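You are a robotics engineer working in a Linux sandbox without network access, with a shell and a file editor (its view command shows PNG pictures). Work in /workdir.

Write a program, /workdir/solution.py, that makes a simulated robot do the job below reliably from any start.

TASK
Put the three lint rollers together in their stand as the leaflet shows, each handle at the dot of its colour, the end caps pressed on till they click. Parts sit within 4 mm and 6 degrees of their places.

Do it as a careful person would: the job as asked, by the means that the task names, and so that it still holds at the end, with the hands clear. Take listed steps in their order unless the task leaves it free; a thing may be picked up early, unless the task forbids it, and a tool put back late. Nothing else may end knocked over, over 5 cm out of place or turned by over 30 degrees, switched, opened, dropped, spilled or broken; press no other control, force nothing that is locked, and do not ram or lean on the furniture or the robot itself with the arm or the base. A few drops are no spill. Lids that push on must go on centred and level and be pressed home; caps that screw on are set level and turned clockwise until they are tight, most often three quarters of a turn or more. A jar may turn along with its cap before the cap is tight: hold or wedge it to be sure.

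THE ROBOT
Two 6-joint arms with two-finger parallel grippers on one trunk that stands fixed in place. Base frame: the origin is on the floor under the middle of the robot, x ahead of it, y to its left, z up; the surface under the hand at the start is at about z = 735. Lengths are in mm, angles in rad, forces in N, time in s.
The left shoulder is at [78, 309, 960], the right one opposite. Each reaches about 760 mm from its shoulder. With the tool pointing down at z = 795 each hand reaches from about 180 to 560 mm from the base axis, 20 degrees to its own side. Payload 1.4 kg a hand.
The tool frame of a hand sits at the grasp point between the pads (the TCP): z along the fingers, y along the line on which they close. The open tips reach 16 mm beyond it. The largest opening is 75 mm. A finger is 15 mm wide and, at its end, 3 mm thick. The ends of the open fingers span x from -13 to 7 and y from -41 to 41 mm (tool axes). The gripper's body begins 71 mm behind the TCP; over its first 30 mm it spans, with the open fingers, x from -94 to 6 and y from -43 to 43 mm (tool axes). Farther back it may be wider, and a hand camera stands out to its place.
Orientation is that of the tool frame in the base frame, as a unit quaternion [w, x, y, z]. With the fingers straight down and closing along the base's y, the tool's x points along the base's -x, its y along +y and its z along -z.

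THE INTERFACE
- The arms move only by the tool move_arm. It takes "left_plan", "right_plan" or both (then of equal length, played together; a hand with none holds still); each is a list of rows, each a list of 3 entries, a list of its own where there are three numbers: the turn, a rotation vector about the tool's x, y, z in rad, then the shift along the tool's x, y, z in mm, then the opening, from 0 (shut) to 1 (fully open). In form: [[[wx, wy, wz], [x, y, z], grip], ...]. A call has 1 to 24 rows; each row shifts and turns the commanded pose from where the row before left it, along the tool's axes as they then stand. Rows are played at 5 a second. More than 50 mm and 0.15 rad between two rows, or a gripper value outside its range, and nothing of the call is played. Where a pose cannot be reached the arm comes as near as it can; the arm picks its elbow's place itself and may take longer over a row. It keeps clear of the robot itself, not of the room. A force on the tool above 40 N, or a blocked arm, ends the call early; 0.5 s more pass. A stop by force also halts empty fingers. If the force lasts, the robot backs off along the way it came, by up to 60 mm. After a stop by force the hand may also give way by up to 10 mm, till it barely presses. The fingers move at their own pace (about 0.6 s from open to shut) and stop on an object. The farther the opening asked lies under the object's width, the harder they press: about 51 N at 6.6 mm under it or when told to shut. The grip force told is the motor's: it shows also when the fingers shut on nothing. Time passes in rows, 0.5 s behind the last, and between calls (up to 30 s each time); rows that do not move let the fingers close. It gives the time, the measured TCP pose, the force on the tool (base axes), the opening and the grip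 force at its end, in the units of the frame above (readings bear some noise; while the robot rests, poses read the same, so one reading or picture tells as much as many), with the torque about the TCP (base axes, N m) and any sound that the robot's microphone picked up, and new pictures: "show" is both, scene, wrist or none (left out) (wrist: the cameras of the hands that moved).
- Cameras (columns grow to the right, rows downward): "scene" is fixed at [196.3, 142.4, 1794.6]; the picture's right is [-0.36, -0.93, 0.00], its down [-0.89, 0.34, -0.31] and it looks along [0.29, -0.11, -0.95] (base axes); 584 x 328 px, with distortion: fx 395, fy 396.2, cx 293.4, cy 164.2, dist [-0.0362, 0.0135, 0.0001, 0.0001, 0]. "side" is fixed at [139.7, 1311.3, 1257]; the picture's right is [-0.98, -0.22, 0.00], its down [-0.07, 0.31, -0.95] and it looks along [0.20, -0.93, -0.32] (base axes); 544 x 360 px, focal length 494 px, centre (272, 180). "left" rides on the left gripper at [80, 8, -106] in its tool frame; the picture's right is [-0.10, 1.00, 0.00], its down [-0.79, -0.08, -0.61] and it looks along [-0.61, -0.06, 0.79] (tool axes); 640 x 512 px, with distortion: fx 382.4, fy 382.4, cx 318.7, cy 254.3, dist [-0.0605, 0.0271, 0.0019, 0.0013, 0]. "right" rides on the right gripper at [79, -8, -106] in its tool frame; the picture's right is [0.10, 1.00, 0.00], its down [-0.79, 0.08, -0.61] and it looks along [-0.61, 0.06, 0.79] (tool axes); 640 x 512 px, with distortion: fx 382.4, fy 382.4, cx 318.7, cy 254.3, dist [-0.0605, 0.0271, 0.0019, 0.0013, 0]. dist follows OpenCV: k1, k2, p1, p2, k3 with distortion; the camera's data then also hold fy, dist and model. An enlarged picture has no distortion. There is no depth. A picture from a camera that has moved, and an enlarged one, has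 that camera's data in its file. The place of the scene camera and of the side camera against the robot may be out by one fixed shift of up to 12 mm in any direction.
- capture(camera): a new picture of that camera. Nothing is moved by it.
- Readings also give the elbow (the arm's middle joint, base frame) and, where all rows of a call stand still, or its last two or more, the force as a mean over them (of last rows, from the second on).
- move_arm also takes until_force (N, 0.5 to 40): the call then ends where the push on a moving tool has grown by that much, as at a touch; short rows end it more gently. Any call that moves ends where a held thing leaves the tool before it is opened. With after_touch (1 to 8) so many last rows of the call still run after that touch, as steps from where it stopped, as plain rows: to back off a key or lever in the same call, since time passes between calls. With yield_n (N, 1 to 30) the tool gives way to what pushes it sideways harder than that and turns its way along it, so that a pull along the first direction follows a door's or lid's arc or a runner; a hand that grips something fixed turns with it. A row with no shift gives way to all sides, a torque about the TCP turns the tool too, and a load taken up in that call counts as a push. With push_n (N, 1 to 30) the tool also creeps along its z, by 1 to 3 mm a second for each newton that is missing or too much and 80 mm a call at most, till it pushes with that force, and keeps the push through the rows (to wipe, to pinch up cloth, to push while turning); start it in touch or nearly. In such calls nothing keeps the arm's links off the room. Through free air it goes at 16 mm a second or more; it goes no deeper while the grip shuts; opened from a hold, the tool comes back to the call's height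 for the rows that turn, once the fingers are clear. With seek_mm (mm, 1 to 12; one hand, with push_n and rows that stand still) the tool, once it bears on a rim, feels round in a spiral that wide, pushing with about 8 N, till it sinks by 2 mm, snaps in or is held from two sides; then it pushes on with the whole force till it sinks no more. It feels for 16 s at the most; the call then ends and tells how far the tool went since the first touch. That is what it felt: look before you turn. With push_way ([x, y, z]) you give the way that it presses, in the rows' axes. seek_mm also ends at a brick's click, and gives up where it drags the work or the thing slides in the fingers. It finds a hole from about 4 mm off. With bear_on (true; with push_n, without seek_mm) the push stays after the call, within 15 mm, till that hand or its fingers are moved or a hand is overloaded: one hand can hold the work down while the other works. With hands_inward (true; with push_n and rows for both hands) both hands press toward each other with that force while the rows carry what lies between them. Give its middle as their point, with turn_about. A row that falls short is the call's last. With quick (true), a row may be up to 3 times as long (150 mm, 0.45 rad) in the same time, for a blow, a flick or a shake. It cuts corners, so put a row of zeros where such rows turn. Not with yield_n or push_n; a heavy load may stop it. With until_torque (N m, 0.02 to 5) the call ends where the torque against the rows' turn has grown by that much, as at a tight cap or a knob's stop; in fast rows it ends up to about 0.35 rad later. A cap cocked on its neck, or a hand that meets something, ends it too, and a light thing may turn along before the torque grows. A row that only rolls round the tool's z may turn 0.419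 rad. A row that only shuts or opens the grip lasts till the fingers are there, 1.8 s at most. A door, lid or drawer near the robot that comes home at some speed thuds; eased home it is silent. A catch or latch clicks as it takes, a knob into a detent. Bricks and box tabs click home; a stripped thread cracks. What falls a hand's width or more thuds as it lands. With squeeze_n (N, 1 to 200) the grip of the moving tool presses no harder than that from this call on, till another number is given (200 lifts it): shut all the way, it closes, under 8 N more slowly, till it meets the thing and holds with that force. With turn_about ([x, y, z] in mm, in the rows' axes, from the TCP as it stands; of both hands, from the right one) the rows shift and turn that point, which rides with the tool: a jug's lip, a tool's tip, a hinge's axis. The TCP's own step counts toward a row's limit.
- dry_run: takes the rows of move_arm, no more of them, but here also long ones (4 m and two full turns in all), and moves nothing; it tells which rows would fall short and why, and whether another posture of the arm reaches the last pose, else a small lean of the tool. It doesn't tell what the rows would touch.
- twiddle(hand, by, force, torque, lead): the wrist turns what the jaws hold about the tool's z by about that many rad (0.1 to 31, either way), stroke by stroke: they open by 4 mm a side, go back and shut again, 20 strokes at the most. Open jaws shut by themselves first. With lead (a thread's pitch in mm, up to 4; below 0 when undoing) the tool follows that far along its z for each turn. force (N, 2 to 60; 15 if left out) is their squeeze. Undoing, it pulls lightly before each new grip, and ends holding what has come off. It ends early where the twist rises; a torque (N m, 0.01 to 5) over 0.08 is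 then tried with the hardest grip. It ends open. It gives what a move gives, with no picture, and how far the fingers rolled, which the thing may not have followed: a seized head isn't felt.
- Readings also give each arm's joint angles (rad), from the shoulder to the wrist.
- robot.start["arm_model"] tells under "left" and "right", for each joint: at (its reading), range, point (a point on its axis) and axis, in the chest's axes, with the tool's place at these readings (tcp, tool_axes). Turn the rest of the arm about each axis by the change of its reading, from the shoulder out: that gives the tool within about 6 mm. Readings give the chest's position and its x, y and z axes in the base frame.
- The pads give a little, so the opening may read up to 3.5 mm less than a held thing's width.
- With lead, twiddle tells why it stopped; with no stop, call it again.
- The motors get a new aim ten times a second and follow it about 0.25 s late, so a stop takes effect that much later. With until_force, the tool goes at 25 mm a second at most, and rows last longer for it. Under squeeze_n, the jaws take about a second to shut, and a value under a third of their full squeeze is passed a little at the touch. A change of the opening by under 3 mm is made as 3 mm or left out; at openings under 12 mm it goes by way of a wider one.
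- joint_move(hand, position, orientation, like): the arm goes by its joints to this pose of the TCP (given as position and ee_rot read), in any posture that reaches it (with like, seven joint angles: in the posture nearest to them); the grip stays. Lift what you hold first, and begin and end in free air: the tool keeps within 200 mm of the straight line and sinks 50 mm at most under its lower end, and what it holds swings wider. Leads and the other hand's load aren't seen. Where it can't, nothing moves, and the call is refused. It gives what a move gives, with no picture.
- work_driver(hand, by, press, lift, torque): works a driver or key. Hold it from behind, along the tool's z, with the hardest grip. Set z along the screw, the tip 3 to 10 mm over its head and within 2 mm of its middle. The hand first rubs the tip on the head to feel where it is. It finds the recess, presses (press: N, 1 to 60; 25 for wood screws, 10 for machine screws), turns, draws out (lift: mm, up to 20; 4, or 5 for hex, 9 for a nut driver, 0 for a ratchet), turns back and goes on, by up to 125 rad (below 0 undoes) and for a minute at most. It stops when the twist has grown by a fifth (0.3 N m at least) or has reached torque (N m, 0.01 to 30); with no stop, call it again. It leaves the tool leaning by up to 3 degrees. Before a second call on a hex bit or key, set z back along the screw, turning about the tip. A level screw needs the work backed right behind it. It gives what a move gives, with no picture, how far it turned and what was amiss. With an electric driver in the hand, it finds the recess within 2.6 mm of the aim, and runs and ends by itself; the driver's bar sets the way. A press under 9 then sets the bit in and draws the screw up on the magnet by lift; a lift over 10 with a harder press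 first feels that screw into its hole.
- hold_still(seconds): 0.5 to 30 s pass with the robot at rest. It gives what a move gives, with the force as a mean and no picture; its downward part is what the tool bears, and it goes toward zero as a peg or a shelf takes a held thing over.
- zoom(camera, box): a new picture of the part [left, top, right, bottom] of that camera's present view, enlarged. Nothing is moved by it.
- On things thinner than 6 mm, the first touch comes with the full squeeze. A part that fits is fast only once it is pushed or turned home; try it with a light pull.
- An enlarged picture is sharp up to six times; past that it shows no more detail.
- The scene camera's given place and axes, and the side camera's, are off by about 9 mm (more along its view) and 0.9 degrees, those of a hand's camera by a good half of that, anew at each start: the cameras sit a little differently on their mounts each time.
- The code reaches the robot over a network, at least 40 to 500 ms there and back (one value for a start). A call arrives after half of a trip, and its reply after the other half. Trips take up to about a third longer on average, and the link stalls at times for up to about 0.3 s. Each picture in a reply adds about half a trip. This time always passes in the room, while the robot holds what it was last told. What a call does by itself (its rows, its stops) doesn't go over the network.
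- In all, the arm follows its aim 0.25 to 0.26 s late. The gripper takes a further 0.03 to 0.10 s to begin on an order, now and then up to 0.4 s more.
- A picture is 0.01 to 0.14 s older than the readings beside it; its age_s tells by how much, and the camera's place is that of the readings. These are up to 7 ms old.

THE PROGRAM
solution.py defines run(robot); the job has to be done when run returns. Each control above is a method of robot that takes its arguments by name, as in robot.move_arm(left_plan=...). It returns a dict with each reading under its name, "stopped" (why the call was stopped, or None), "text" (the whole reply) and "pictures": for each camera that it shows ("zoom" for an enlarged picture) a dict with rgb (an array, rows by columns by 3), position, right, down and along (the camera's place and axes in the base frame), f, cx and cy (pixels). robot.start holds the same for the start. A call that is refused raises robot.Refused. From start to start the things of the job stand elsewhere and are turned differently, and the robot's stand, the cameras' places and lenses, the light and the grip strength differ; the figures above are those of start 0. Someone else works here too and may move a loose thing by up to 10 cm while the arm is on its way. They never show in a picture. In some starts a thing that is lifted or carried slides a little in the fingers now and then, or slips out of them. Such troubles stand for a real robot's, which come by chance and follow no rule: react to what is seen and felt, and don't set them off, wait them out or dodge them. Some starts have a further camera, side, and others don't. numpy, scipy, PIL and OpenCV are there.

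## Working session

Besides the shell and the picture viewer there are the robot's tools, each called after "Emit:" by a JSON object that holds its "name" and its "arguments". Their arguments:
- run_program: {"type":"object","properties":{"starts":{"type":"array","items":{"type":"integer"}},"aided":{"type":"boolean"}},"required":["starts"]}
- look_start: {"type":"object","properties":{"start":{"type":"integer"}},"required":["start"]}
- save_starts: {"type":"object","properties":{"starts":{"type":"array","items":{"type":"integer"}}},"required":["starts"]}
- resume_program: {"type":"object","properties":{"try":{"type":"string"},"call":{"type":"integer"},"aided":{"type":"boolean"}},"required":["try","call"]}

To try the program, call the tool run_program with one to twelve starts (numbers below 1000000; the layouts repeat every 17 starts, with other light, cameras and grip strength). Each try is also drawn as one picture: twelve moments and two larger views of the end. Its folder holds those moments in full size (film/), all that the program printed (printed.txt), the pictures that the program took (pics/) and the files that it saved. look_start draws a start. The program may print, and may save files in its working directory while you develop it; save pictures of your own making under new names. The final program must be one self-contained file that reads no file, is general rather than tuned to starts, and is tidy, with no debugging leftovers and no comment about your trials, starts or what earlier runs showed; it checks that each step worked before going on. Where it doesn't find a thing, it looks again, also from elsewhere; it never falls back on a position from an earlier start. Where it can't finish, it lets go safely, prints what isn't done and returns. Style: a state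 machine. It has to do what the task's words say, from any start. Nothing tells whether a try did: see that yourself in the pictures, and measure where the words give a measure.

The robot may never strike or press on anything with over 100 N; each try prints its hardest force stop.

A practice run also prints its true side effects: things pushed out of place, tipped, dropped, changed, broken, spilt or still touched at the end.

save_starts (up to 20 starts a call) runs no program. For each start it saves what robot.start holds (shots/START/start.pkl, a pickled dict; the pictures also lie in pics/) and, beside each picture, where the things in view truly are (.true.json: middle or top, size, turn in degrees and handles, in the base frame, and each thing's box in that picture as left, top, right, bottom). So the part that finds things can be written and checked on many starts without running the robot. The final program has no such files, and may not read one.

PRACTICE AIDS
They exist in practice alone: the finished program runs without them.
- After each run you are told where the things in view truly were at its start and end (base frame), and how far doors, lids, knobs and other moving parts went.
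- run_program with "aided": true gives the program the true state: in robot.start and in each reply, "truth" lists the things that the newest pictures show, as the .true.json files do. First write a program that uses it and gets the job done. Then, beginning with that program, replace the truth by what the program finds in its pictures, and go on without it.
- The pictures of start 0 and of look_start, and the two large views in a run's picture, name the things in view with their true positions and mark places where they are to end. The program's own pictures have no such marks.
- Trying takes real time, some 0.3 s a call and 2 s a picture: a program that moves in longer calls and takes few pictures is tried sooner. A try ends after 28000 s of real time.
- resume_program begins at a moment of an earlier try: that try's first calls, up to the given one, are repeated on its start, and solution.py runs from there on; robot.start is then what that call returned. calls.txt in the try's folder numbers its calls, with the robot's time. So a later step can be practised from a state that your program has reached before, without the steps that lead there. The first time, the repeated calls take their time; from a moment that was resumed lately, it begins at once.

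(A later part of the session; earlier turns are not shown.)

```bash
cd /workdir && cat src/g_job.py
```

```text
# ---------------------------------------------------------------- the job

class Job:
    """The state machine. Each state is a method that returns the next one; a Trouble leads to recover."""

    PATIENCE = 6    # failures after which a part is given up

    def __init__(self, robot):
        self.rig = Rig(robot)
        self.stand, self.leaflet = self.rig.parts[:2]
        self.rollers = [[], [], []]
        self.arm, self.part, self.socket, self.plan = self.rig.arms[0], None, None, NO_PLAN
        self.turn = None
        self.clicked = False
        self.troubles = self.attempts = 0

    def run(self, state):
        while state:
            try:
                state = state()
            except (Trouble, self.rig.robot.Refused) as trouble:
                print("Trouble:", trouble)
                self.troubles += 1
                state = self.recover if self.troubles < 30 else self.give_up

    # ---- what is known

    @property
    def kind(self):
        return KINDS[self.part.kind]

    def planner(self):
        return Planner(self.rig, self.part, self.place)

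    def loose(self, kind):
        return [part for part in self.rig.parts if part.kind == kind and not any(part in roller for roller in self.rollers)]

    def socket_of(self, handle):
        """The socket whose dot has the handle's colour."""
        handles = [part for part in self.rig.parts if part.kind == "handle" and part.tints is not None]
        tints = np.array([part.tints.mean(0) for part in handles])
        orders = itertools.permutations(range(3), len(handles))
        return min(orders, key=lambda order: np.abs(tints - self.stand.tints[list(order)]).sum())[handles.index(handle)]

    def place(self, height):
        """The upright pose of the present part at this height over its support's foot."""
        T = self.stand.pose @ shift(SOCKET_XS[self.socket], SOCKET_Y, height)
        if self.part.kind != "handle":
            T[:3, 3] = apply(self.rollers[self.socket][0].pose, (0, 0, height))
        return T

    def height(self):
        """How high the part's underside is over its support's foot."""
        return (self.part.pose - self.place(0))[2, 3]

    def built(self):
        return [self.stand] + sum(self.rollers, [])

    def mount(self, part, doubt=0):
        """Takes the part to sit in its place on the present roller."""
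        seat = KINDS[part.kind].seat
        if part.kind == "handle":
            part.parent, part.T = self.stand, shift(SOCKET_XS[self.socket], SOCKET_Y, seat)
        else:
            part.parent, part.T = self.rollers[self.socket][0], shift(z=seat)
        part.lost = False
        self.rig.filter.forget(part.at, part.slack() + doubt)

    def holding(self):
        return self.arm.held is not None and -4 < self.arm.opening - self.kind.width < 3

    def check_hold(self):
        if not self.holding():
            raise Trouble(f"the {self.part.kind} has slipped out of the fingers")

    def look(self, others=()):
        """Follows these things and the held part in a picture from the hand."""
        rig, arm, part = self.rig, self.arm, self.part
        self.check_hold()
        view = rig.capture(arm)
        seen = [rig.see(view, arm.camera, other) for other in others]
        if rig.see(view, arm.camera, part) is False and not self.find_in_hand(view, range(-40, 41, 10)):
            raise Trouble(f"the {part.kind} is not seen in the fingers")
        return seen

    def find_in_hand(self, view, angles):
        """Finds a part that has turned or slid between the fingers."""
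        rig, arm, part = self.rig, self.arm, self.part
        before, fits = part.T, []
        pivot = shift(*apply(before, apply(inv(before), PIVOT) * UP))
        for angle in angles:
            part.T = pivot @ pose(rot([0, angle * DEG, 0])) @ inv(pivot) @ before
            doubt = part.about(arm.pose @ pivot, (4, 0.7, 4), (2, 5, 2)) + spread((0, 0, 8), (0, 0, 10))
            fits.append(Fit(view, rig.visible(view, arm.camera, part), inv(arm.camera.pose) @ part.pose, doubt))
        fit = max(fits, key=lambda fit: fit.good * (fit.count * fit.share - 0.3 * fit.surprise))
        part.T = arm.camera.T @ fit.T if fit.good else before
        if fit.good:
            rig.filter.forget(part.at, fit.cov)
            rig.take_in(arm.camera, part, fit)
        return fit.good

    def let_go(self):
        """Opens the fingers and draws them back."""
        rig, arm, part = self.rig, self.arm, self.part
        rig.set_opening(arm, self.kind.width + 16)
        rig.filter.attach(part, rig.world)
        arm.held = None
        rig.back_off(arm, -60 * arm.pose[:3, 2])

    # ---- states: finding and choosing

    def survey(self):
        """Takes stock from above, with the arms out of the way."""
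        rig = self.rig
        for arm in rig.arms:
            rig.park(arm)
        view = rig.overview(box(np.arange(*AREA[0], 20), np.arange(*AREA[1], 20), (TABLE, TABLE + 80)))
        for part in rig.parts:
            if not part.lost and part.parent is rig.world and part is not self.leaflet:
                part.lost = rig.see(view, rig.scene, part) is False
        for part in rig.parts:
            if part.lost:
                rig.find(rig.whole_scene() if part is self.leaflet else view, rig.scene, part)
        rig.note_clutter(view)
        return self.choose

    def search(self):
        """Looks for what is not seen from above with the cameras of the hands."""
        rig, part = self.rig, self.stand if self.stand.lost else self.part
        spots = box((330, 480, 630), (-200, 0, 200, 400, 550), [TABLE])
        for spot in sorted(spots, key=lambda spot: np.linalg.norm(spot - part.middle)):
            arm = rig.arms[int(spot[1] < 0)]
            if arm.held:
                continue
            self.arm = arm
            if not (arm.calibrated or self.stand.lost):
                return self.calibrate
            rig.park(rig.other(arm))
            if rig.vantage(arm, spot, 380, 20 * part.failures - 20):
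                rig.find(rig.capture(arm), arm.camera, part)
                if not part.lost:
                    return self.choose
        part.failures += 2
        return self.survey if self.stand.failures < self.PATIENCE else self.give_up

    def choose(self):
        """Picks the next part in the leaflet's order, and plans how to move it."""
        rig = self.rig
        if self.stand.lost:
            return self.search
        for arm in rig.arms:
            if arm.held:
                self.arm = arm
                return self.bring if self.attempts < 2 and self.plan.rest is None else self.put_back
        for step, kind in enumerate(STEPS):
            parts = [part for part in self.loose(kind) if part.failures < self.PATIENCE]
            sockets = [socket for socket, roller in enumerate(self.rollers) if len(roller) == step]
            if parts and sockets:
                break
        else:
            return self.inspect
        if self.part not in parts or self.plan.rest is None or self.part.lost:
            self.part = min(parts, key=lambda part: (part.lost, part.failures, np.linalg.norm(part.middle - self.stand.middle)))
        if self.part.lost:
            return self.search
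        self.socket = self.socket_of(self.part) if kind == "handle" else sockets[0]
        self.plan = self.planner().plan()
        if self.plan.merit == -np.inf:
            raise Trouble(f"there is no way to take a {kind}")
        self.arm = self.plan.arm
        rig.park(rig.other(self.arm))
        return self.fetch if self.arm.calibrated else self.calibrate

    def calibrate(self):
        """Learns the errors of the arm and its camera from the fingers and the stand."""
        rig, arm, seen = self.rig, self.arm, 0
        rig.park(rig.other(arm))
        arm.grip = 1.0
        for distance, turn in ((420, 0), (340, 15), (340, -15), (480, 10), (380, -25)):
            if rig.vantage(arm, self.stand.middle, distance, turn) and rig.look(arm, [self.stand], fingers=True)[self.stand]:
                rig.look(arm, rig.parts[2:])
                seen += 1
            if seen == 2:
                arm.calibrated = True
                return self.choose
        self.stand.lost = True
        raise Trouble("the hand's camera does not find the stand")

    # ---- states: taking

    def fetch(self):
        """Closes in on the part, looking at each stage, and pinches it."""
        rig, arm, part, kind = self.rig, self.arm, self.part, self.kind
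        hold = inv(part.pose) @ self.plan.grasp
        low = apply(self.plan.grasp, TIP)[2] < TABLE + 25
        pad = TIP if low else PAD

        def confirm(others=(), **options):
            if rig.look(arm, [part, *others], **options)[part] is False:
                rig.miss(part)
                raise Trouble(f"a {part.kind} is not where it was")

        arm.grip = kind.opening / OPEN
        if not part.upright and rig.vantage(arm, part.middle, 280):
            confirm(other for other in self.loose("handle") if other is not part)
        rig.travel(arm, arm.reach(part.pose @ hold @ shift(z=-65)))
        confirm(fingers=True)
        rig.slide(arm, part.pose @ hold @ shift(z=-25), step=15)
        confirm()
        rig.slide(arm, shift(z=3 * low) @ part.pose @ hold, step=5)
        for _ in range(3):
            target = apply(part.pose @ hold, pad)
            rig.settle(arm, pad, target, (1.5, 1.5, 1.2) if low else (2.5, 2.5, 4))
            confirm()
            if np.linalg.norm(apply(part.pose @ hold, pad) - target) < 1.5:
                break
        pivoting = not part.upright and self.plan.rest is None
        if pivoting:
            self.pinch_lightly()
        else:
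            rig.set_opening(arm, 0, rows=6, squeeze_n=kind.squeeze)
        if not -4 < arm.opening - kind.width < 3:
            raise Trouble(f"the fingers did not close on the {part.kind}")
        rig.filter.attach(part, arm)
        arm.held, self.clicked, self.attempts = part, False, 0
        part.T = shift(y=-apply(part.T, apply(hold, pad) * UP)[1]) @ part.T
        rig.filter.loosen(part.at, part.about(arm.pose, (1, 0.5, 1), (1.5, 1, 2)))
        return self.raise_handle if pivoting else self.lift

    def pinch_lightly(self):
        """Takes the rod's end so lightly that it can turn between the fingers."""
        rig, arm = self.rig, self.arm
        for tries in range(16):
            rig.set_opening(arm, 14, squeeze_n=200)
            rig.set_opening(arm, arm.light_gap, rows=5)
            forces = [arm.squeeze] + [rig.rest(arm).squeeze for _ in range(3)]
            say('   pinch', arm.light_gap, arm.opening, forces)
            if min(forces) > 0.8 and 1.4 < np.mean(forces) < 2.5 + 0.1 * tries:
                return
            arm.light_gap += 0.15 if np.mean(forces) > 2 else -0.15
        arm.light_gap = Arm.light_gap
        raise Trouble("no light hold on the rod")

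    def raise_handle(self):
        """Lifts the rod's end, so that the handle's weight turns it between the fingers; then grips it and turns it upright."""
        rig, arm, part = self.rig, self.arm, self.part
        way = self.planner().raising(arm, arm.pose, part.pose, 0.05)
        if not way:
            self.let_go()
            raise Trouble("a handle cannot be raised where it lies")
        raising, part.T, standing = way
        rig.follow(arm, raising, step=12, rest=1)
        rig.set_opening(arm, 0, rows=5, squeeze_n=200)
        rig.filter.forget(part.at, part.about(arm.pose @ shift(*PIVOT), (2, 0.5, 2), (1.5, 5, 2)) + spread((0, 0, 3), (0, 0, 4)))
        self.plan = self.plan._replace(rest=part.pose)
        self.check_hold()
        rig.follow(arm, standing, step=12, rest=1)
        return self.stand_handle

    def stand_handle(self):
        """Sees, also from above, how the handle hangs, and corrects that till it would stand by itself."""
        rig, arm, part = self.rig, self.arm, self.part
        self.look()
        for _ in range(3):
            rig.filter.loosen(part.at, part.about(arm.pose @ shift(*PIVOT), 0.3, (0.3, 1.5, 0.3)))
            rig.see(rig.overview(apply(part.pose, part.shape.points)), rig.scene, part)
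            rest = resting(part.shape, turn_onto(part.pose[:3, 2], UP) @ part.pose[:3, :3], part.middle[:2])
            watch(rig, part.middle, 3)
            if angle_between(part.pose[:3, 2], UP) < 1.5 * DEG:
                break
            rig.slide(arm, shift(z=10) @ rest @ inv(part.T), step=8, rest=1)
        self.plan = self.plan._replace(rest=rest)
        return self.release

    def lift(self):
        """Lifts the part a little, and puts it down again if it has slid far in the fingers."""
        rest, hold = self.part.pose, self.part.T
        self.rig.slide(self.arm, shift(z=35) @ self.arm.pose, step=15)
        self.look()
        if np.linalg.norm((self.part.T - hold)[:3, 3]) > 15 and self.part.upright:
            self.plan = self.plan._replace(rest=rest)
        return self.bring if self.plan.rest is None else self.set_down

    # ---- states: putting

    def set_down(self):
        """Carries the part to its place on the table, where it can be taken anew."""
        self.rig.travel(self.arm, self.arm.reach(shift(z=30) @ self.plan.rest @ inv(self.part.T)))
        self.part.failures += 0.5
        if self.part.kind == "handle" and self.plan.rest[2, 2] > 0.9:
            return self.stand_handle
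        self.look()
        return self.release

    def release(self):
        """Lowers the part onto the table, lets go, and sees how it has come to rest."""
        rig, arm, part, rest = self.rig, self.arm, self.part, self.plan.rest
        self.check_hold()
        rig.slide(arm, shift(z=-1.5) @ rest @ inv(part.T), step=5)
        watch(rig, part.middle, 3)
        self.let_go()
        axis = UP * np.round(rest[2, 2]) if abs(rest[2, 2]) > 0.5 else rest[:3, 2] * (1, 1, abs(rest[2, 2]) < 0.12)
        part.T = resting(part.shape, turn_onto(part.pose[:3, 2], axis) @ part.pose[:3, :3], part.middle[:2])
        rig.filter.forget(part.at, part.on_table(2 + 25 * angle_between(rest[:3, 2], axis), 3))
        if rig.look(arm, [part])[part] is False:
            part.lost = True
            raise Trouble(f"the {part.kind} is not where it was put")
        return self.choose

    def put_back(self):
        """Gets rid of a part that cannot be fitted as it is held."""
        planner, grasps = self.planner(), [Plan(np.inf, self.arm, self.arm.pose, None)]
        plans = (plan for tilt in (*self.kind.tilts, 180) for plan in planner.carries(grasps, tilt) if plan.merit > -np.inf)
        self.plan = next(plans, NO_PLAN)
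        if self.plan.rest is None:
            raise Trouble(f"there is no place to put the {self.part.kind} down")
        return self.set_down

    def tool_for(self, height):
        """The tool's pose that holds the part upright at this height over its support's foot."""
        return turned(self.part, self.place(height), self.turn * DEG) @ inv(self.part.T)

    def bring(self):
        """Carries the part to above its support, and sees that the stand is still there."""
        rig, arm, kind = self.rig, self.arm, self.kind
        merit, self.turn = self.planner().put_on(arm, inv(self.part.T))
        if merit == -np.inf:
            raise Trouble(f"the {self.part.kind} cannot be brought to its place as it is held")
        stops = [self.tool_for(kind.mouth + 32)]
        if self.part.kind == "handle":
            tool = self.tool_for(kind.mouth + 55)
            back = max(0, 3.2 * np.arccos(-tool[2, 2]) / DEG - 45) * unit(tool[:3, 0] * (1, 1, 0))
            stops[:0] = [T for T in (shift(*share * back) @ tool for share in (1, 0.7, 0.4)) if rig.suits(arm, T, 20)][:1]
        for tool in stops:
            rig.travel(arm, arm.reach(tool))
            seen = self.look(self.built())
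            if seen.count(False) > seen.count(True):
                self.stand.lost = True
                raise Trouble("the stand is not where it was")
        return self.insert

    def insert(self):
        """Lines the part up and feeds it on. Where it meets a rim instead, that tells its height, and it is tried again."""
        rig, arm, part, kind = self.rig, self.arm, self.part, self.kind
        roller = self.rollers[self.socket]
        for aside in ((0, 0), (0, 0), (1.8, 0), (-1.8, 0), (0, 1.5), (0, -1.5), (3.5, 0), (-3.5, 0)):
            aside = shift(*aside @ unit(arm.pose[:3, :2].T * (1, 1, 0)))
            rig.slide(arm, self.tool_for(kind.mouth + 17))
            self.look(self.built())
            foot, drift = part.T[:3, 3], arm.levers(part.T[:3, 3])[:, 1]
            rig.slide(arm, shift(*(9 * drift / drift[2])) @ aside @ self.tool_for(kind.mouth - 1), step=4)
            self.look(self.built())
            target = (aside @ self.place(kind.mouth - kind.bevel))[:3, 3]
            within = 0.5 + 0.1 * kind.bevel
            settled = rig.settle(arm, foot, target, (within, within, 1), along_shoulder=True)
            if settled:
                watch(rig, part.pose[:3, 3], 6)
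                rig.nudge(arm, np.eye(6)[1] * (kind.mouth - 11 - self.height()) / drift[2])
                watch(rig, part.pose[:3, 3], 6)
            if not roller and 1.5 < kind.mouth - self.height() < 6:
                rig.push_down(arm, foot, 10)
                watch(rig, part.pose[:3, 3], 6)
            if self.height() < kind.mouth - 4 - kind.bevel / 2 and np.linalg.norm((part.pose - self.place(0))[:2, 3]) < 8:
                return self.press if part.kind == "cap" else self.seat
            if roller and self.height() < kind.mouth + 6 and settled:
                self.look(other for other in self.built() if other not in roller)
                touching = shift(z=kind.mouth - self.height()) @ part.pose
                rig.filter.observe(roller[0], part, inv(roller[0].pose) @ touching, np.diag([0, 0, 5, 0, 0, 0]))
                watch(rig, part.pose[:3, 3], 6)
                self.mount(roller[0])
            if not settled:
                rig.travel(arm, arm.reach(self.tool_for(kind.mouth + 20)))
        raise Trouble(f"the {part.kind} does not go on")

    def press(self):
        """Presses the cap down, harder each time, till it clicks."""
        rig, arm = self.rig, self.arm
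        for force in (10, 15, 19, 23, 26, 29, 32, 34):
            rig.sounds.clear()
            rig.push_down(arm, self.part.T[:3, 3], force)
            say('   push', force, rig.sounds)
            watch(rig, self.part.pose[:3, 3], 6)
            if rig.sounds[-1:] == ["snap"]:
                self.clicked = True
                return self.seat
            if not self.holding() or abs(self.height() - self.kind.seat - 2) > 7:
                break
        raise Trouble("the cap does not click")

    def seat(self):
        """Lowers the part home and lets go."""
        rig, arm, part = self.rig, self.arm, self.part
        if part.kind != "cap":
            home = self.place(self.kind.seat - 5)
            home[:2, 3] = apply(self.stand.pose, (SOCKET_XS[self.socket], SOCKET_Y, 0))[:2]
            rig.slide(arm, turned(part, home, self.turn * DEG) @ inv(part.T), step=6)
        watch(rig, part.pose[:3, 3] + 40 * UP, 6)
        self.let_go()
        return self.check

    # ---- states: checking

    def sits(self, part):
        """Whether the hand's camera sees the part at its height on the present roller, or at least nothing against that."""
        rig, arm, verdicts = self.rig, self.arm, []
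        self.mount(part, spread((0.5, 0.5, 5), 1))
        for distance, turn in ((300, 0), (260, 20), (260, -20)):
            if rig.vantage(arm, self.stand.middle + 70 * UP, distance, turn):
                verdicts.append(rig.look(arm, [other for other in self.built() if other is not part] + [part])[part])
                if verdicts[-1]:
                    say('   sits', part.T[2, 3] - KINDS[part.kind].seat)
                    return abs(part.T[2, 3] - KINDS[part.kind].seat) < 4
        return False not in verdicts

    def check(self):
        """Makes sure that the part has come to rest in its place."""
        rig, part, roller = self.rig, self.part, self.rollers[self.socket]
        if roller:
            self.mount(roller[0])
        sits = self.sits(part)
        if sits and (part.kind != "cap" or (self.clicked and rig.sounds[-1:] != ["pop"])):
            self.mount(part)
            roller.append(part)
            return self.choose
        rig.filter.attach(part, rig.world)
        part.lost, part.failures = not sits, part.failures + 1
        return self.choose if sits else self.survey

    def inspect(self):
        """Looks once more at the top part of each roller, and takes up the work again where one is amiss."""
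        for self.socket, roller in enumerate(self.rollers):
            if roller and not self.sits(roller[-1]):
                part = roller.pop()
                self.rig.filter.attach(part, self.rig.world)
                part.lost, part.failures = True, part.failures + 1
                return self.survey
        return self.finish

    def recover(self):
        """Gets the hand clear after a step that failed."""
        rig, arm, part = self.rig, self.arm, self.part
        if part is None:
            return self.survey
        part.failures += 1
        self.attempts += 1
        over = arm.held and self.socket is not None and np.linalg.norm((part.pose - self.place(0))[:2, 3]) < 25
        if self.holding():
            rig.back_off(arm, UP * (max(0, self.kind.mouth + 25 - self.height()) if over else 25))
            return self.survey
        if arm.held:
            rig.filter.attach(part, rig.world)
            arm.held, part.lost = None, True
        elif arm.opening < self.kind.opening - 2 and arm.pose[2, 3] < TABLE + 200:
            rig.set_opening(arm, self.kind.opening)
        rig.back_off(arm, -50 * arm.pose[:3, 2])
        return self.check if over else self.survey

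    def give_up(self):
        """Puts down what is held, as well as it can."""
        with contextlib.suppress(Trouble, self.rig.robot.Refused):
            if self.holding() and self.put_back() == self.set_down:
                state = self.set_down
                while self.arm.held:
                    state = state()
        return self.finish

    def finish(self):
        """Takes the hands clear and tells what is left to do."""
        for arm in self.rig.arms:
            with contextlib.suppress(Trouble, self.rig.robot.Refused):
                self.rig.park(arm)
        missing = [f"{kind} of roller {k + 1}" for k, roller in enumerate(self.rollers) for kind in STEPS[len(roller):]]
        print("Not done: " + ", ".join(missing) if missing else "All three rollers are together in their stand.")


def run(robot):
    job = Job(robot)
    job.run(job.survey)
```

```bash
cd /workdir && cat src/e_rig.py
```

```text
# ---------------------------------------------------------------- moving and looking

class Trouble(Exception):
    """A step did not work."""


def camera_pose(picture):
    U, _, V = np.linalg.svd(np.column_stack([picture["right"], picture["down"], picture["along"]]))
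    return pose(U @ V, picture["position"])


class Rig:
    """The robot, with all that is known about it and about the things on the table."""

    def __init__(self, robot):
        self.robot, self.filter = robot, Filter()
        self.clutter, self.sounds, self.sightings, self.misses = np.zeros((0, 3)), [], [], []
        self.world = self.filter.add(Frame(np.eye(4)), np.zeros((6, 6)))
        self.scene = self.filter.add(Frame(camera_pose(robot.start["pictures"]["scene"])), spread((9, 9, 15), 1))
        self.arms = [Arm("left", 1), Arm("right", -1)]
        for arm in self.arms:
            self.filter.add(arm.parent, spread(8, 0.6))
            self.filter.add(arm, np.diag(Arm.ERRORS ** 2))
        self.parts = [self.filter.add(Part(kind, self.world), np.zeros((6, 6)))
                      for kind in ("stand", "leaflet") + tuple(np.repeat(STEPS, 3))]
        self.read(robot.start)
        for arm in self.arms:
            arm.aim = arm.nominal(arm.q)
            arm.bracket = inv(arm.aim) @ camera_pose(robot.start["pictures"][arm.name])
            arm.camera = self.filter.add(Frame(arm.bracket, arm), spread((4, 4, 8), 0.7))

    def read(self, reply):
        for arm in self.arms:
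            q = np.delete(reply[arm.name + "_joint angles"], 2)
            place = arm.nominal(q)[:3, 3]
            J = np.array([arm.nominal(q + d)[:3, 3] - place for d in 3e-4 * np.eye(6)]).T
            q += 3e-4 * J.T @ np.linalg.solve(J @ J.T + 0.1 ** 2 * np.eye(3), reply[arm.name + "_position"] - place)
            if arm.q is not None and np.abs(q - arm.q).max() > 1.5e-3:
                moved = np.abs(q - arm.q)
                arm.play = np.clip(arm.play + (q - arm.q) / 3e-3, -1, 1)
                self.filter.forget(slice(arm.at.start, arm.at.start + 6), np.diag(Arm.ERRORS[:6] ** 2))
                self.filter.loosen(slice(arm.at.start + 6, arm.at.start + 12), np.diag(moved) * (0.1 * DEG) ** 2)
            arm.q, arm.opening = q, reply[arm.name + "_opening"]
            arm.force, arm.squeeze = np.array(reply[arm.name + "_wrist_force"]), reply[arm.name + "_grip_force"]
            arm.correct(0)
        self.sounds += re.findall(r"[a-z]+", str(reply.get("heard", "")))
        return reply

    def other(self, arm):
        return self.arms[arm is self.arms[0]]

    # ---- moving

    def play(self, arm, poses, **options):
        """Commands these poses, one a row. Tells why that was stopped, if it was."""
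        for first in range(0, len(poses), 24):
            rows = []
            for T in poses[first:first + 24]:
                step, arm.aim = untwist(inv(arm.aim) @ T), T
                rows.append([step[3:].tolist(), step[:3].tolist(), arm.grip])
            reply = self.read(self.robot.move_arm(**{arm.name + "_plan": rows}, **options))
            if reply["stopped"] or "out of reach" in reply["text"]:
                arm.aim = arm.nominal(arm.q)
                return reply["stopped"] or "out of reach"
        return None

    def follow(self, arm, path, step=45.0, rest=0, **options):
        """Takes the joints through these angles, leading them against their friction, in rows of at most step mm."""
        poses, command, start = [], arm.inverse(arm.aim), arm.q
        for goal in path:
            arm.way = np.where(np.abs(goal - start) > 0.1 * DEG, np.sign(goal - start), arm.way)
            if np.abs(start + arm.lead - command).max() > 0.3 * DEG and step < 45:
                poses += arm.steps(command, start + arm.lead, 45)
                command = start + arm.lead
            poses += arm.steps(command, goal + arm.lead, step)
            start, command = goal, goal + arm.lead
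        return self.play(arm, poses + poses[-1:] * rest, **options)

    def nudge(self, arm, move, run_up=0.0, step=4.0):
        """Turns some joints by these angles while the others rest in the middle of their friction."""
        goal, driven = arm.q + move, move != 0
        arm.way = np.where(driven, np.sign(move if np.isscalar(run_up) else run_up), arm.way)
        end = goal + np.where(driven, arm.lead, arm.leads.mean(0))
        start = end - move if np.isscalar(run_up) else goal - run_up + arm.leads.mean(0)
        poses = arm.steps(arm.inverse(arm.aim), start, 45)
        return self.play(arm, poses + poses[-1:] + arm.steps(start, end, step))

    def settle(self, arm, point, target, within, along_shoulder=False, tries=10):
        """Brings a point of the tool to within these bounds of the target, with the lightest joints that can.

        With along_shoulder it is enough that turning the shoulder would bring it there.
        """
        for _ in range(tries):
            J, error = arm.levers(point), target - apply(arm.pose, point)
            rises = J[2] > 0
            if along_shoulder:
                flat = np.eye(3) - np.outer(J[:, 1] / J[2, 1], UP)
                J, error = flat @ J, flat @ error
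            J, error = J / np.c_[list(within)], error / within
            if np.linalg.norm(error) < 1:
                return True
            for joints in ([4], [3], [3, 4], [2, 3], [2, 3, 4], [0, 2, 3], [0, 1, 2, 3]):
                move = np.zeros(6)
                move[joints] = np.linalg.solve(J[:, joints].T @ J[:, joints] + 100 * np.eye(len(joints)), J[:, joints].T @ error)
                if np.linalg.norm(error - J @ move) < 0.65 and np.abs(move).max() < 1.0 * DEG:
                    break
            before = arm.q
            if not self.nudge(arm, move, np.where(rises, -1, 1) * (move != 0) * 0.9 * DEG):
                arm.learn(before, move != 0)
        return False

    def push_down(self, arm, point, force):
        """Bears down on what is under a point of the tool, by loading each joint with its share, and eases off."""
        rest = arm.q + arm.leads.mean(0)
        loaded = rest - force * arm.levers(point)[2] / Arm.STIFFNESS
        down = arm.steps(arm.inverse(arm.aim), loaded, 24)
        return self.play(arm, down + down[-1:] * 3 + arm.steps(loaded, rest, 24))

    def jump(self, arm, q):
        """Goes to these joint angles by an absolute command, which also tells the commanded pose anew."""
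        T = arm.nominal(q)
        x, y, z, w = Rotation.from_matrix(T[:3, :3]).as_quat()
        self.read(self.robot.joint_move(hand=arm.name, position=T[:3, 3].tolist(), orientation=[w, x, y, z],
                                        like=np.insert(q, 2, 0).tolist()))
        arm.aim = T

    def set_opening(self, arm, opening, rows=3, **options):
        arm.grip = float(np.clip(opening / OPEN, 0, 1))
        return self.play(arm, [arm.aim] * rows, **options)

    def rest(self, arm):
        self.read(self.robot.hold_still(seconds=0.5))
        return arm

    def obstacles(self, *without):
        parts = [part for part in self.parts if not (part.lost or part in without or part.parent in self.arms)]
        return np.vstack([TRUNK.cloud] + [apply(part.pose, part.shape.cloud) for part in parts])

    @staticmethod
    def clearance(cloud, T, shape):
        """The gap between a shape at the pose T and the table or these points."""
        return min(shape.gap(cloud, T), apply(T, shape.points)[:, 2].min() - TABLE)

    def room(self, arm, cloud, q, opening):
        """The gap round the hand and its load at these joint angles. The robot guards its trunk by the readings."""
        shapes = [(np.eye(4), hand_shape(round(opening)))] + ([(arm.held.T, arm.held.shape)] if arm.held else [])
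        T, read = arm.at_joints(q), arm.nominal(q)
        return min(min(self.clearance(cloud, T @ at, shape), shape.gap(TRUNK.cloud, read @ at) - 4) for at, shape in shapes)

    def suits(self, arm, T, gap):
        """Whether the arm reaches the pose T with ease, and with this gap all round."""
        q = arm.solve(T)
        return arm.margin(q) > 0.1 and self.room(arm, self.obstacles(), q, arm.opening if arm.held else OPEN) > gap

    def route(self, arm, goal):
        """Joint angles that lead to the goal with the hand and its load clear of everything."""
        cloud = np.vstack([self.obstacles(), self.clutter])

        def gap(q):
            return self.room(arm, cloud, q, max(arm.opening, arm.grip * OPEN)), arm.nominal(q)[:3, 3]

        def free(a, b):
            at, length = 0.0, np.abs(b - a) @ (600, 600, 450, 250, 200, 140)
            while at < length:
                room, place = gap(a + (b - a) * at / length)
                if room < min([25] + [end - 2 + 0.15 * np.linalg.norm(place - spot) for end, spot in ends]):
                    return False
                at += max(room, 12)
            return True

        def aside(q, size):
            T = arm.nominal(q)
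            inward = unit((arm.mount - T)[:3, 3] * (1, 1, 0))
            move = size * RNG.uniform((0.2, -0.2, -0.4), (1, 1, 0.4)) @ [UP, inward, np.cross(UP, inward)]
            q = arm.inverse(pose(rot(np.cross(UP, inward) * RNG.uniform(0, size / 400)) @ T[:3, :3], T[:3, 3] + move))
            return q if arm.margin(q) > 0.05 else None

        ends = [gap(arm.q), gap(goal)]
        for size in np.r_[0, np.linspace(40, 260, 150)]:
            path = [arm.q] + [q for q in (aside(arm.q, size), aside(goal, size)) if size and q is not None] + [goal]
            if all(free(a, b) for a, b in zip(path, path[1:])):
                return path[1:]
        raise Trouble(f"no free way for the {arm.name} arm")

    def travel(self, arm, goal):
        for _ in range(3):
            with contextlib.suppress(self.robot.Refused):
                self.jump(arm, np.clip(arm.q + arm.lead / 2, Arm.LOW + 0.01, Arm.HIGH - 0.01))
            stopped = self.follow(arm, self.route(arm, goal), rest=1)
            if stopped != "out of reach":
                break
            self.back_off(arm, 10 * UP + 18 * unit((arm.pose - arm.mount)[:3, 3] * (1, 1, 0)))
        if stopped:
            raise Trouble(f"the {arm.name} arm was stopped on its way: {stopped}")

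    def slide(self, arm, T, step=10.0, **options):
        """Moves the tool to T on a straight line."""
        start = arm.pose
        move = untwist(inv(start) @ T)
        count = 1 + int(np.linalg.norm(move * (1, 1, 1, 150, 150, 150)) / 30)
        return self.follow(arm, [arm.reach(start @ twist(move * k / count)) for k in range(1, count + 1)], step, **options)

    def back_off(self, arm, move):
        """Shifts the tool by as much of this move as the arm can reach."""
        for share, inward in itertools.product((1, 0.7, 0.4), (0, 15)):
            T = shift(*(share * move + inward * unit((arm.mount - arm.pose)[:3, 3]))) @ arm.pose
            if arm.margin(arm.solve(T)) > 0.03:
                return self.slide(arm, T, step=15)
        return None

    # ---- looking

    def visible(self, view, camera, part):
        """The edges of the part that the camera can see, as a function of its pose in the camera's frame."""
        others = [(other.shape, inv(other.pose) @ part.pose) for other in self.parts if not (other is part or other.lost)]
        others.append((TRUNK, part.pose))
        hands = [(hand_shape(round(arm.opening), camera is self.scene), inv(arm.pose) @ camera.pose)
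                 for arm in self.arms if camera in (self.scene, arm.camera)]

        def edges(T):
            eye = inv(T)[:3, 3]
            X, D = part.shape.edges(eye)
            seen = view.shows(view.pixels(apply(T, X))) & (apply(T, X)[:, 2] > 30)
            for shape, into in others + [(hand, at @ T) for hand, at in hands]:
                if seen.any():
                    seen[seen] = ~shape.hides(apply(into, X[seen]), apply(into, eye), 1.2)
            return X[seen], D[seen]
        return edges

    def see(self, view, camera, part):
        """Follows a part. True: it is seen; False: it is not where it should be; None: the picture does not tell."""
        edges, guess = self.visible(view, camera, part), inv(camera.pose) @ part.pose
        doubt, slack = self.filter.doubt(camera, part), part.slack()
        fit = Fit(view, edges, guess, doubt)
        if fit.expected < 30:
            return None
        if not (fit.good and fit.share > 0.8 and fit.support > 0.4 and fit.surprise < 15):
            shifted = Fit(view, edges, guess, doubt + slack)
            better = not fit.good or shifted.share > fit.share + 0.08 or shifted.support > fit.support + 0.3
            enough = shifted.count > (80 if part.kind == "stand" else 25)
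            if shifted.good and shifted.share > 0.7 and enough and (better or fit.surprise > 15):
                fit = shifted
                self.filter.loosen(part.at, slack)
            elif not fit.good:
                return None if max(fit.share, shifted.share) > 0.6 else False
        self.take_in(camera, part, fit)
        return True

    def take_in(self, camera, part, fit):
        telling = np.r_[np.ones(5), part.kind not in ROUND]
        self.filter.observe(camera, part, fit.T, fit.info * np.outer(telling, telling), fit.slope * telling)

    def see_fingers(self, view, arm):
        """Finds how the camera sits on the hand."""
        fit = Fit(view, lambda T: finger_edges(arm.opening), inv(arm.camera.T), self.filter.doubt(arm.camera, arm))
        if fit.good:
            self.filter.observe(arm.camera, arm, fit.T, fit.info / 2, fit.slope / 2)
        return fit.good

    def capture(self, arm):
        """A picture from the hand, taken where the last readings put it."""
        for _ in range(6):
            picture = self.robot.capture(camera=arm.name)["pictures"][arm.name]
            moved = untwist(inv(arm.nominal(arm.q) @ arm.bracket) @ camera_pose(picture))
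            if np.linalg.norm(moved[:3]) < 1.3 and np.linalg.norm(moved[3:]) < 0.25 * DEG:
                break
            say('      cap moved',np.round(tw(moved),2))
            self.rest(arm)
        return View(picture)

    def whole_scene(self):
        return View(self.robot.capture(camera="scene")["pictures"]["scene"])

    def look(self, arm, parts, fingers=False):
        """Follows these parts in a picture from the hand, and tells for each what see tells."""
        view = self.capture(arm)
        if fingers:
            self.see_fingers(view, arm)
        return {part: self.see(view, arm.camera, part) for part in parts if not part.lost}

    def vantage(self, arm, point, distance, turn=0.0):
        """Takes the hand to where its camera sees this point clear of the fingers, if it can."""
        options = []
        for pitch, farther, aside in itertools.product(range(10, 60, 10), (0, 50, 110, 190), (0, -15, 15)):
            R = tool_axes(heading(point - arm.mount[:3, 3]) + (turn + aside) * DEG, pitch * DEG)
            T = pose(R, point - R @ (arm.camera.T[:3, 3] + (distance + farther) * unit(np.array([-0.33, 0, 1]))))
            options.append((abs(pitch - 20) + 0.5 * farther + abs(aside), T))
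        for _, T in sorted(options, key=lambda option: option[0]):
            if self.suits(arm, T, 30):
                self.travel(arm, arm.solve(T))
                return True
        return False

    def park(self, arm):
        yaw = arm.side * 65 * DEG
        goal = arm.inverse(pose(tool_axes(yaw, 15 * DEG), apply(arm.mount, rot(yaw * UP) @ (290, 0, 45))))
        if np.abs(goal - arm.q).max() > 0.05:
            self.travel(arm, goal)

    def miss(self, part):
        """Notes that a close look did not find the part, so that a thing which only resembles it is passed over."""
        part.lost = True
        self.misses.append(part.middle)

    def find(self, view, camera, part):
        """Searches the table in the picture for a lost part."""
        before, options = part.pose, []
        for rest in RESTS[part.kind][:1 if part.tints is None else None]:
            for T in view.remember((part.kind, rest[0]), sweep, camera.pose, part.shape, *rest):
                part.T, part.parent = T, self.world
                taken = any(np.linalg.norm(other.middle - part.middle) < 25 for other in self.parts if not other.lost)
                if taken or TRUNK.gap(apply(T, part.shape.cloud), np.eye(4)) < -15:
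                    continue
                ray = pose(turn_onto(UP, camera.pose[:3, 3] - part.middle), part.middle)
                depth = np.sqrt(self.filter.doubt(self.world, camera)[2, 2]) + 1
                cov = part.on_table(*SEARCH_DOUBT[part.kind]) + part.about(ray, (0, 0, depth), (1, 1, 0))
                fit = Fit(view, self.visible(view, camera, part), inv(camera.pose) @ T, cov)
                misses = sum(np.linalg.norm(place - part.middle) < 12 for place in self.misses)
                hidden = 1 - fit.expected / len(part.shape.edges(inv(fit.guess)[:3, 3])[0])
                options.append((fit.good * fit.share - 0.25 * hidden - 0.06 * misses, fit, T))
        merit, fit, part.T = max(options + [(0.68, None, before)], key=lambda option: option[0])
        if fit:
            self.filter.forget(part.at, part.on_table(25, 8))
            self.take_in(camera, part, fit)
            part.lost = False
            if part.kind != "leaflet" and part.tints is None:
                self.sightings.append(part.middle)
            if part.kind == "handle" or part.tints is None:
                colours = view.colours(view.pixels(apply(fit.T, SWATCHES.get(part.kind, np.zeros((1, 3))))))
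                part.tints = colours / colours.sum(-1, keepdims=True)

    def note_clutter(self, view):
        """Takes whatever else shows more than a straight edge on the table to be an obstacle as high as a bottle."""
        field = view.field(1.5).copy()
        for part in self.parts:
            if not part.lost:
                u = view.pixels(apply(inv(self.scene.pose) @ part.pose, part.shape.points)).astype(np.int32)
                outline = cv2.convexHull(u)
                cv2.fillConvexPoly(field, outline, (0, 0))
                cv2.polylines(field, [outline], True, (0, 0), 60)
        strong = (np.linalg.norm(field, axis=-1) > 0.55).astype(np.float32)
        bent = cv2.blur(strong, (45, 45)) - np.linalg.norm(cv2.blur(unit(field) * strong[..., None], (45, 45)), axis=-1)
        ground = box(np.arange(*AREA[0], 8.0), np.arange(*AREA[1], 8.0), [TABLE])
        u = view.pixels(apply(inv(self.scene.pose), ground))
        ground = ground[(sample(cv2.blur(strong, (13, 13)), u) > 0.12) & (sample(bent, u) > 0.025)]
        rays = self.scene.pose[:3, 3] - ground
        self.clutter = np.vstack([ground + rays * height / rays[:, 2:] for height in (10, 45, 80)])

    def overview(self, points):
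        """One sharp picture from above of all around these points, pieced together from enlargements."""
        plain = View(self.robot.start["pictures"]["scene"])
        u = plain.pixels(apply(inv(self.scene.pose), points))
        u = u[plain.shows(u, 0)]
        scale = np.linalg.norm(self.scene.pose[:3, 3] - points.mean(0)) * 1.5 / plain.f[0]
        tile = plain.size / scale
        corner = np.clip(u.min(0) - 10, 0, plain.size - tile)
        cells = np.unique(((u - corner) // (tile - 6)).astype(int), axis=0)
        f, centre = plain.f[0] * scale, (plain.centre - corner) * scale
        size = tuple(int(n) for n in (cells.max(0) + 1) * (tile - 6) * scale + 30)
        canvas = np.zeros((size[1], size[0], 3), np.uint8)
        for cell in cells:
            low = np.clip(corner + cell * (tile - 6), 0, plain.size - tile - 1e-3)
            piece = self.robot.zoom(camera="scene", box=np.r_[low, low + tile].tolist())["pictures"]["zoom"]
            k = f / piece["f"]
            M = np.array([[k, 0, centre[0] - k * piece["cx"]], [0, k, centre[1] - k * piece["cy"]]])
            cv2.warpAffine(piece["rgb"], M, size, canvas, cv2.INTER_CUBIC, cv2.BORDER_TRANSPARENT)
        return View({"rgb": canvas, "f": f, "cx": centre[0], "cy": centre[1]})
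```

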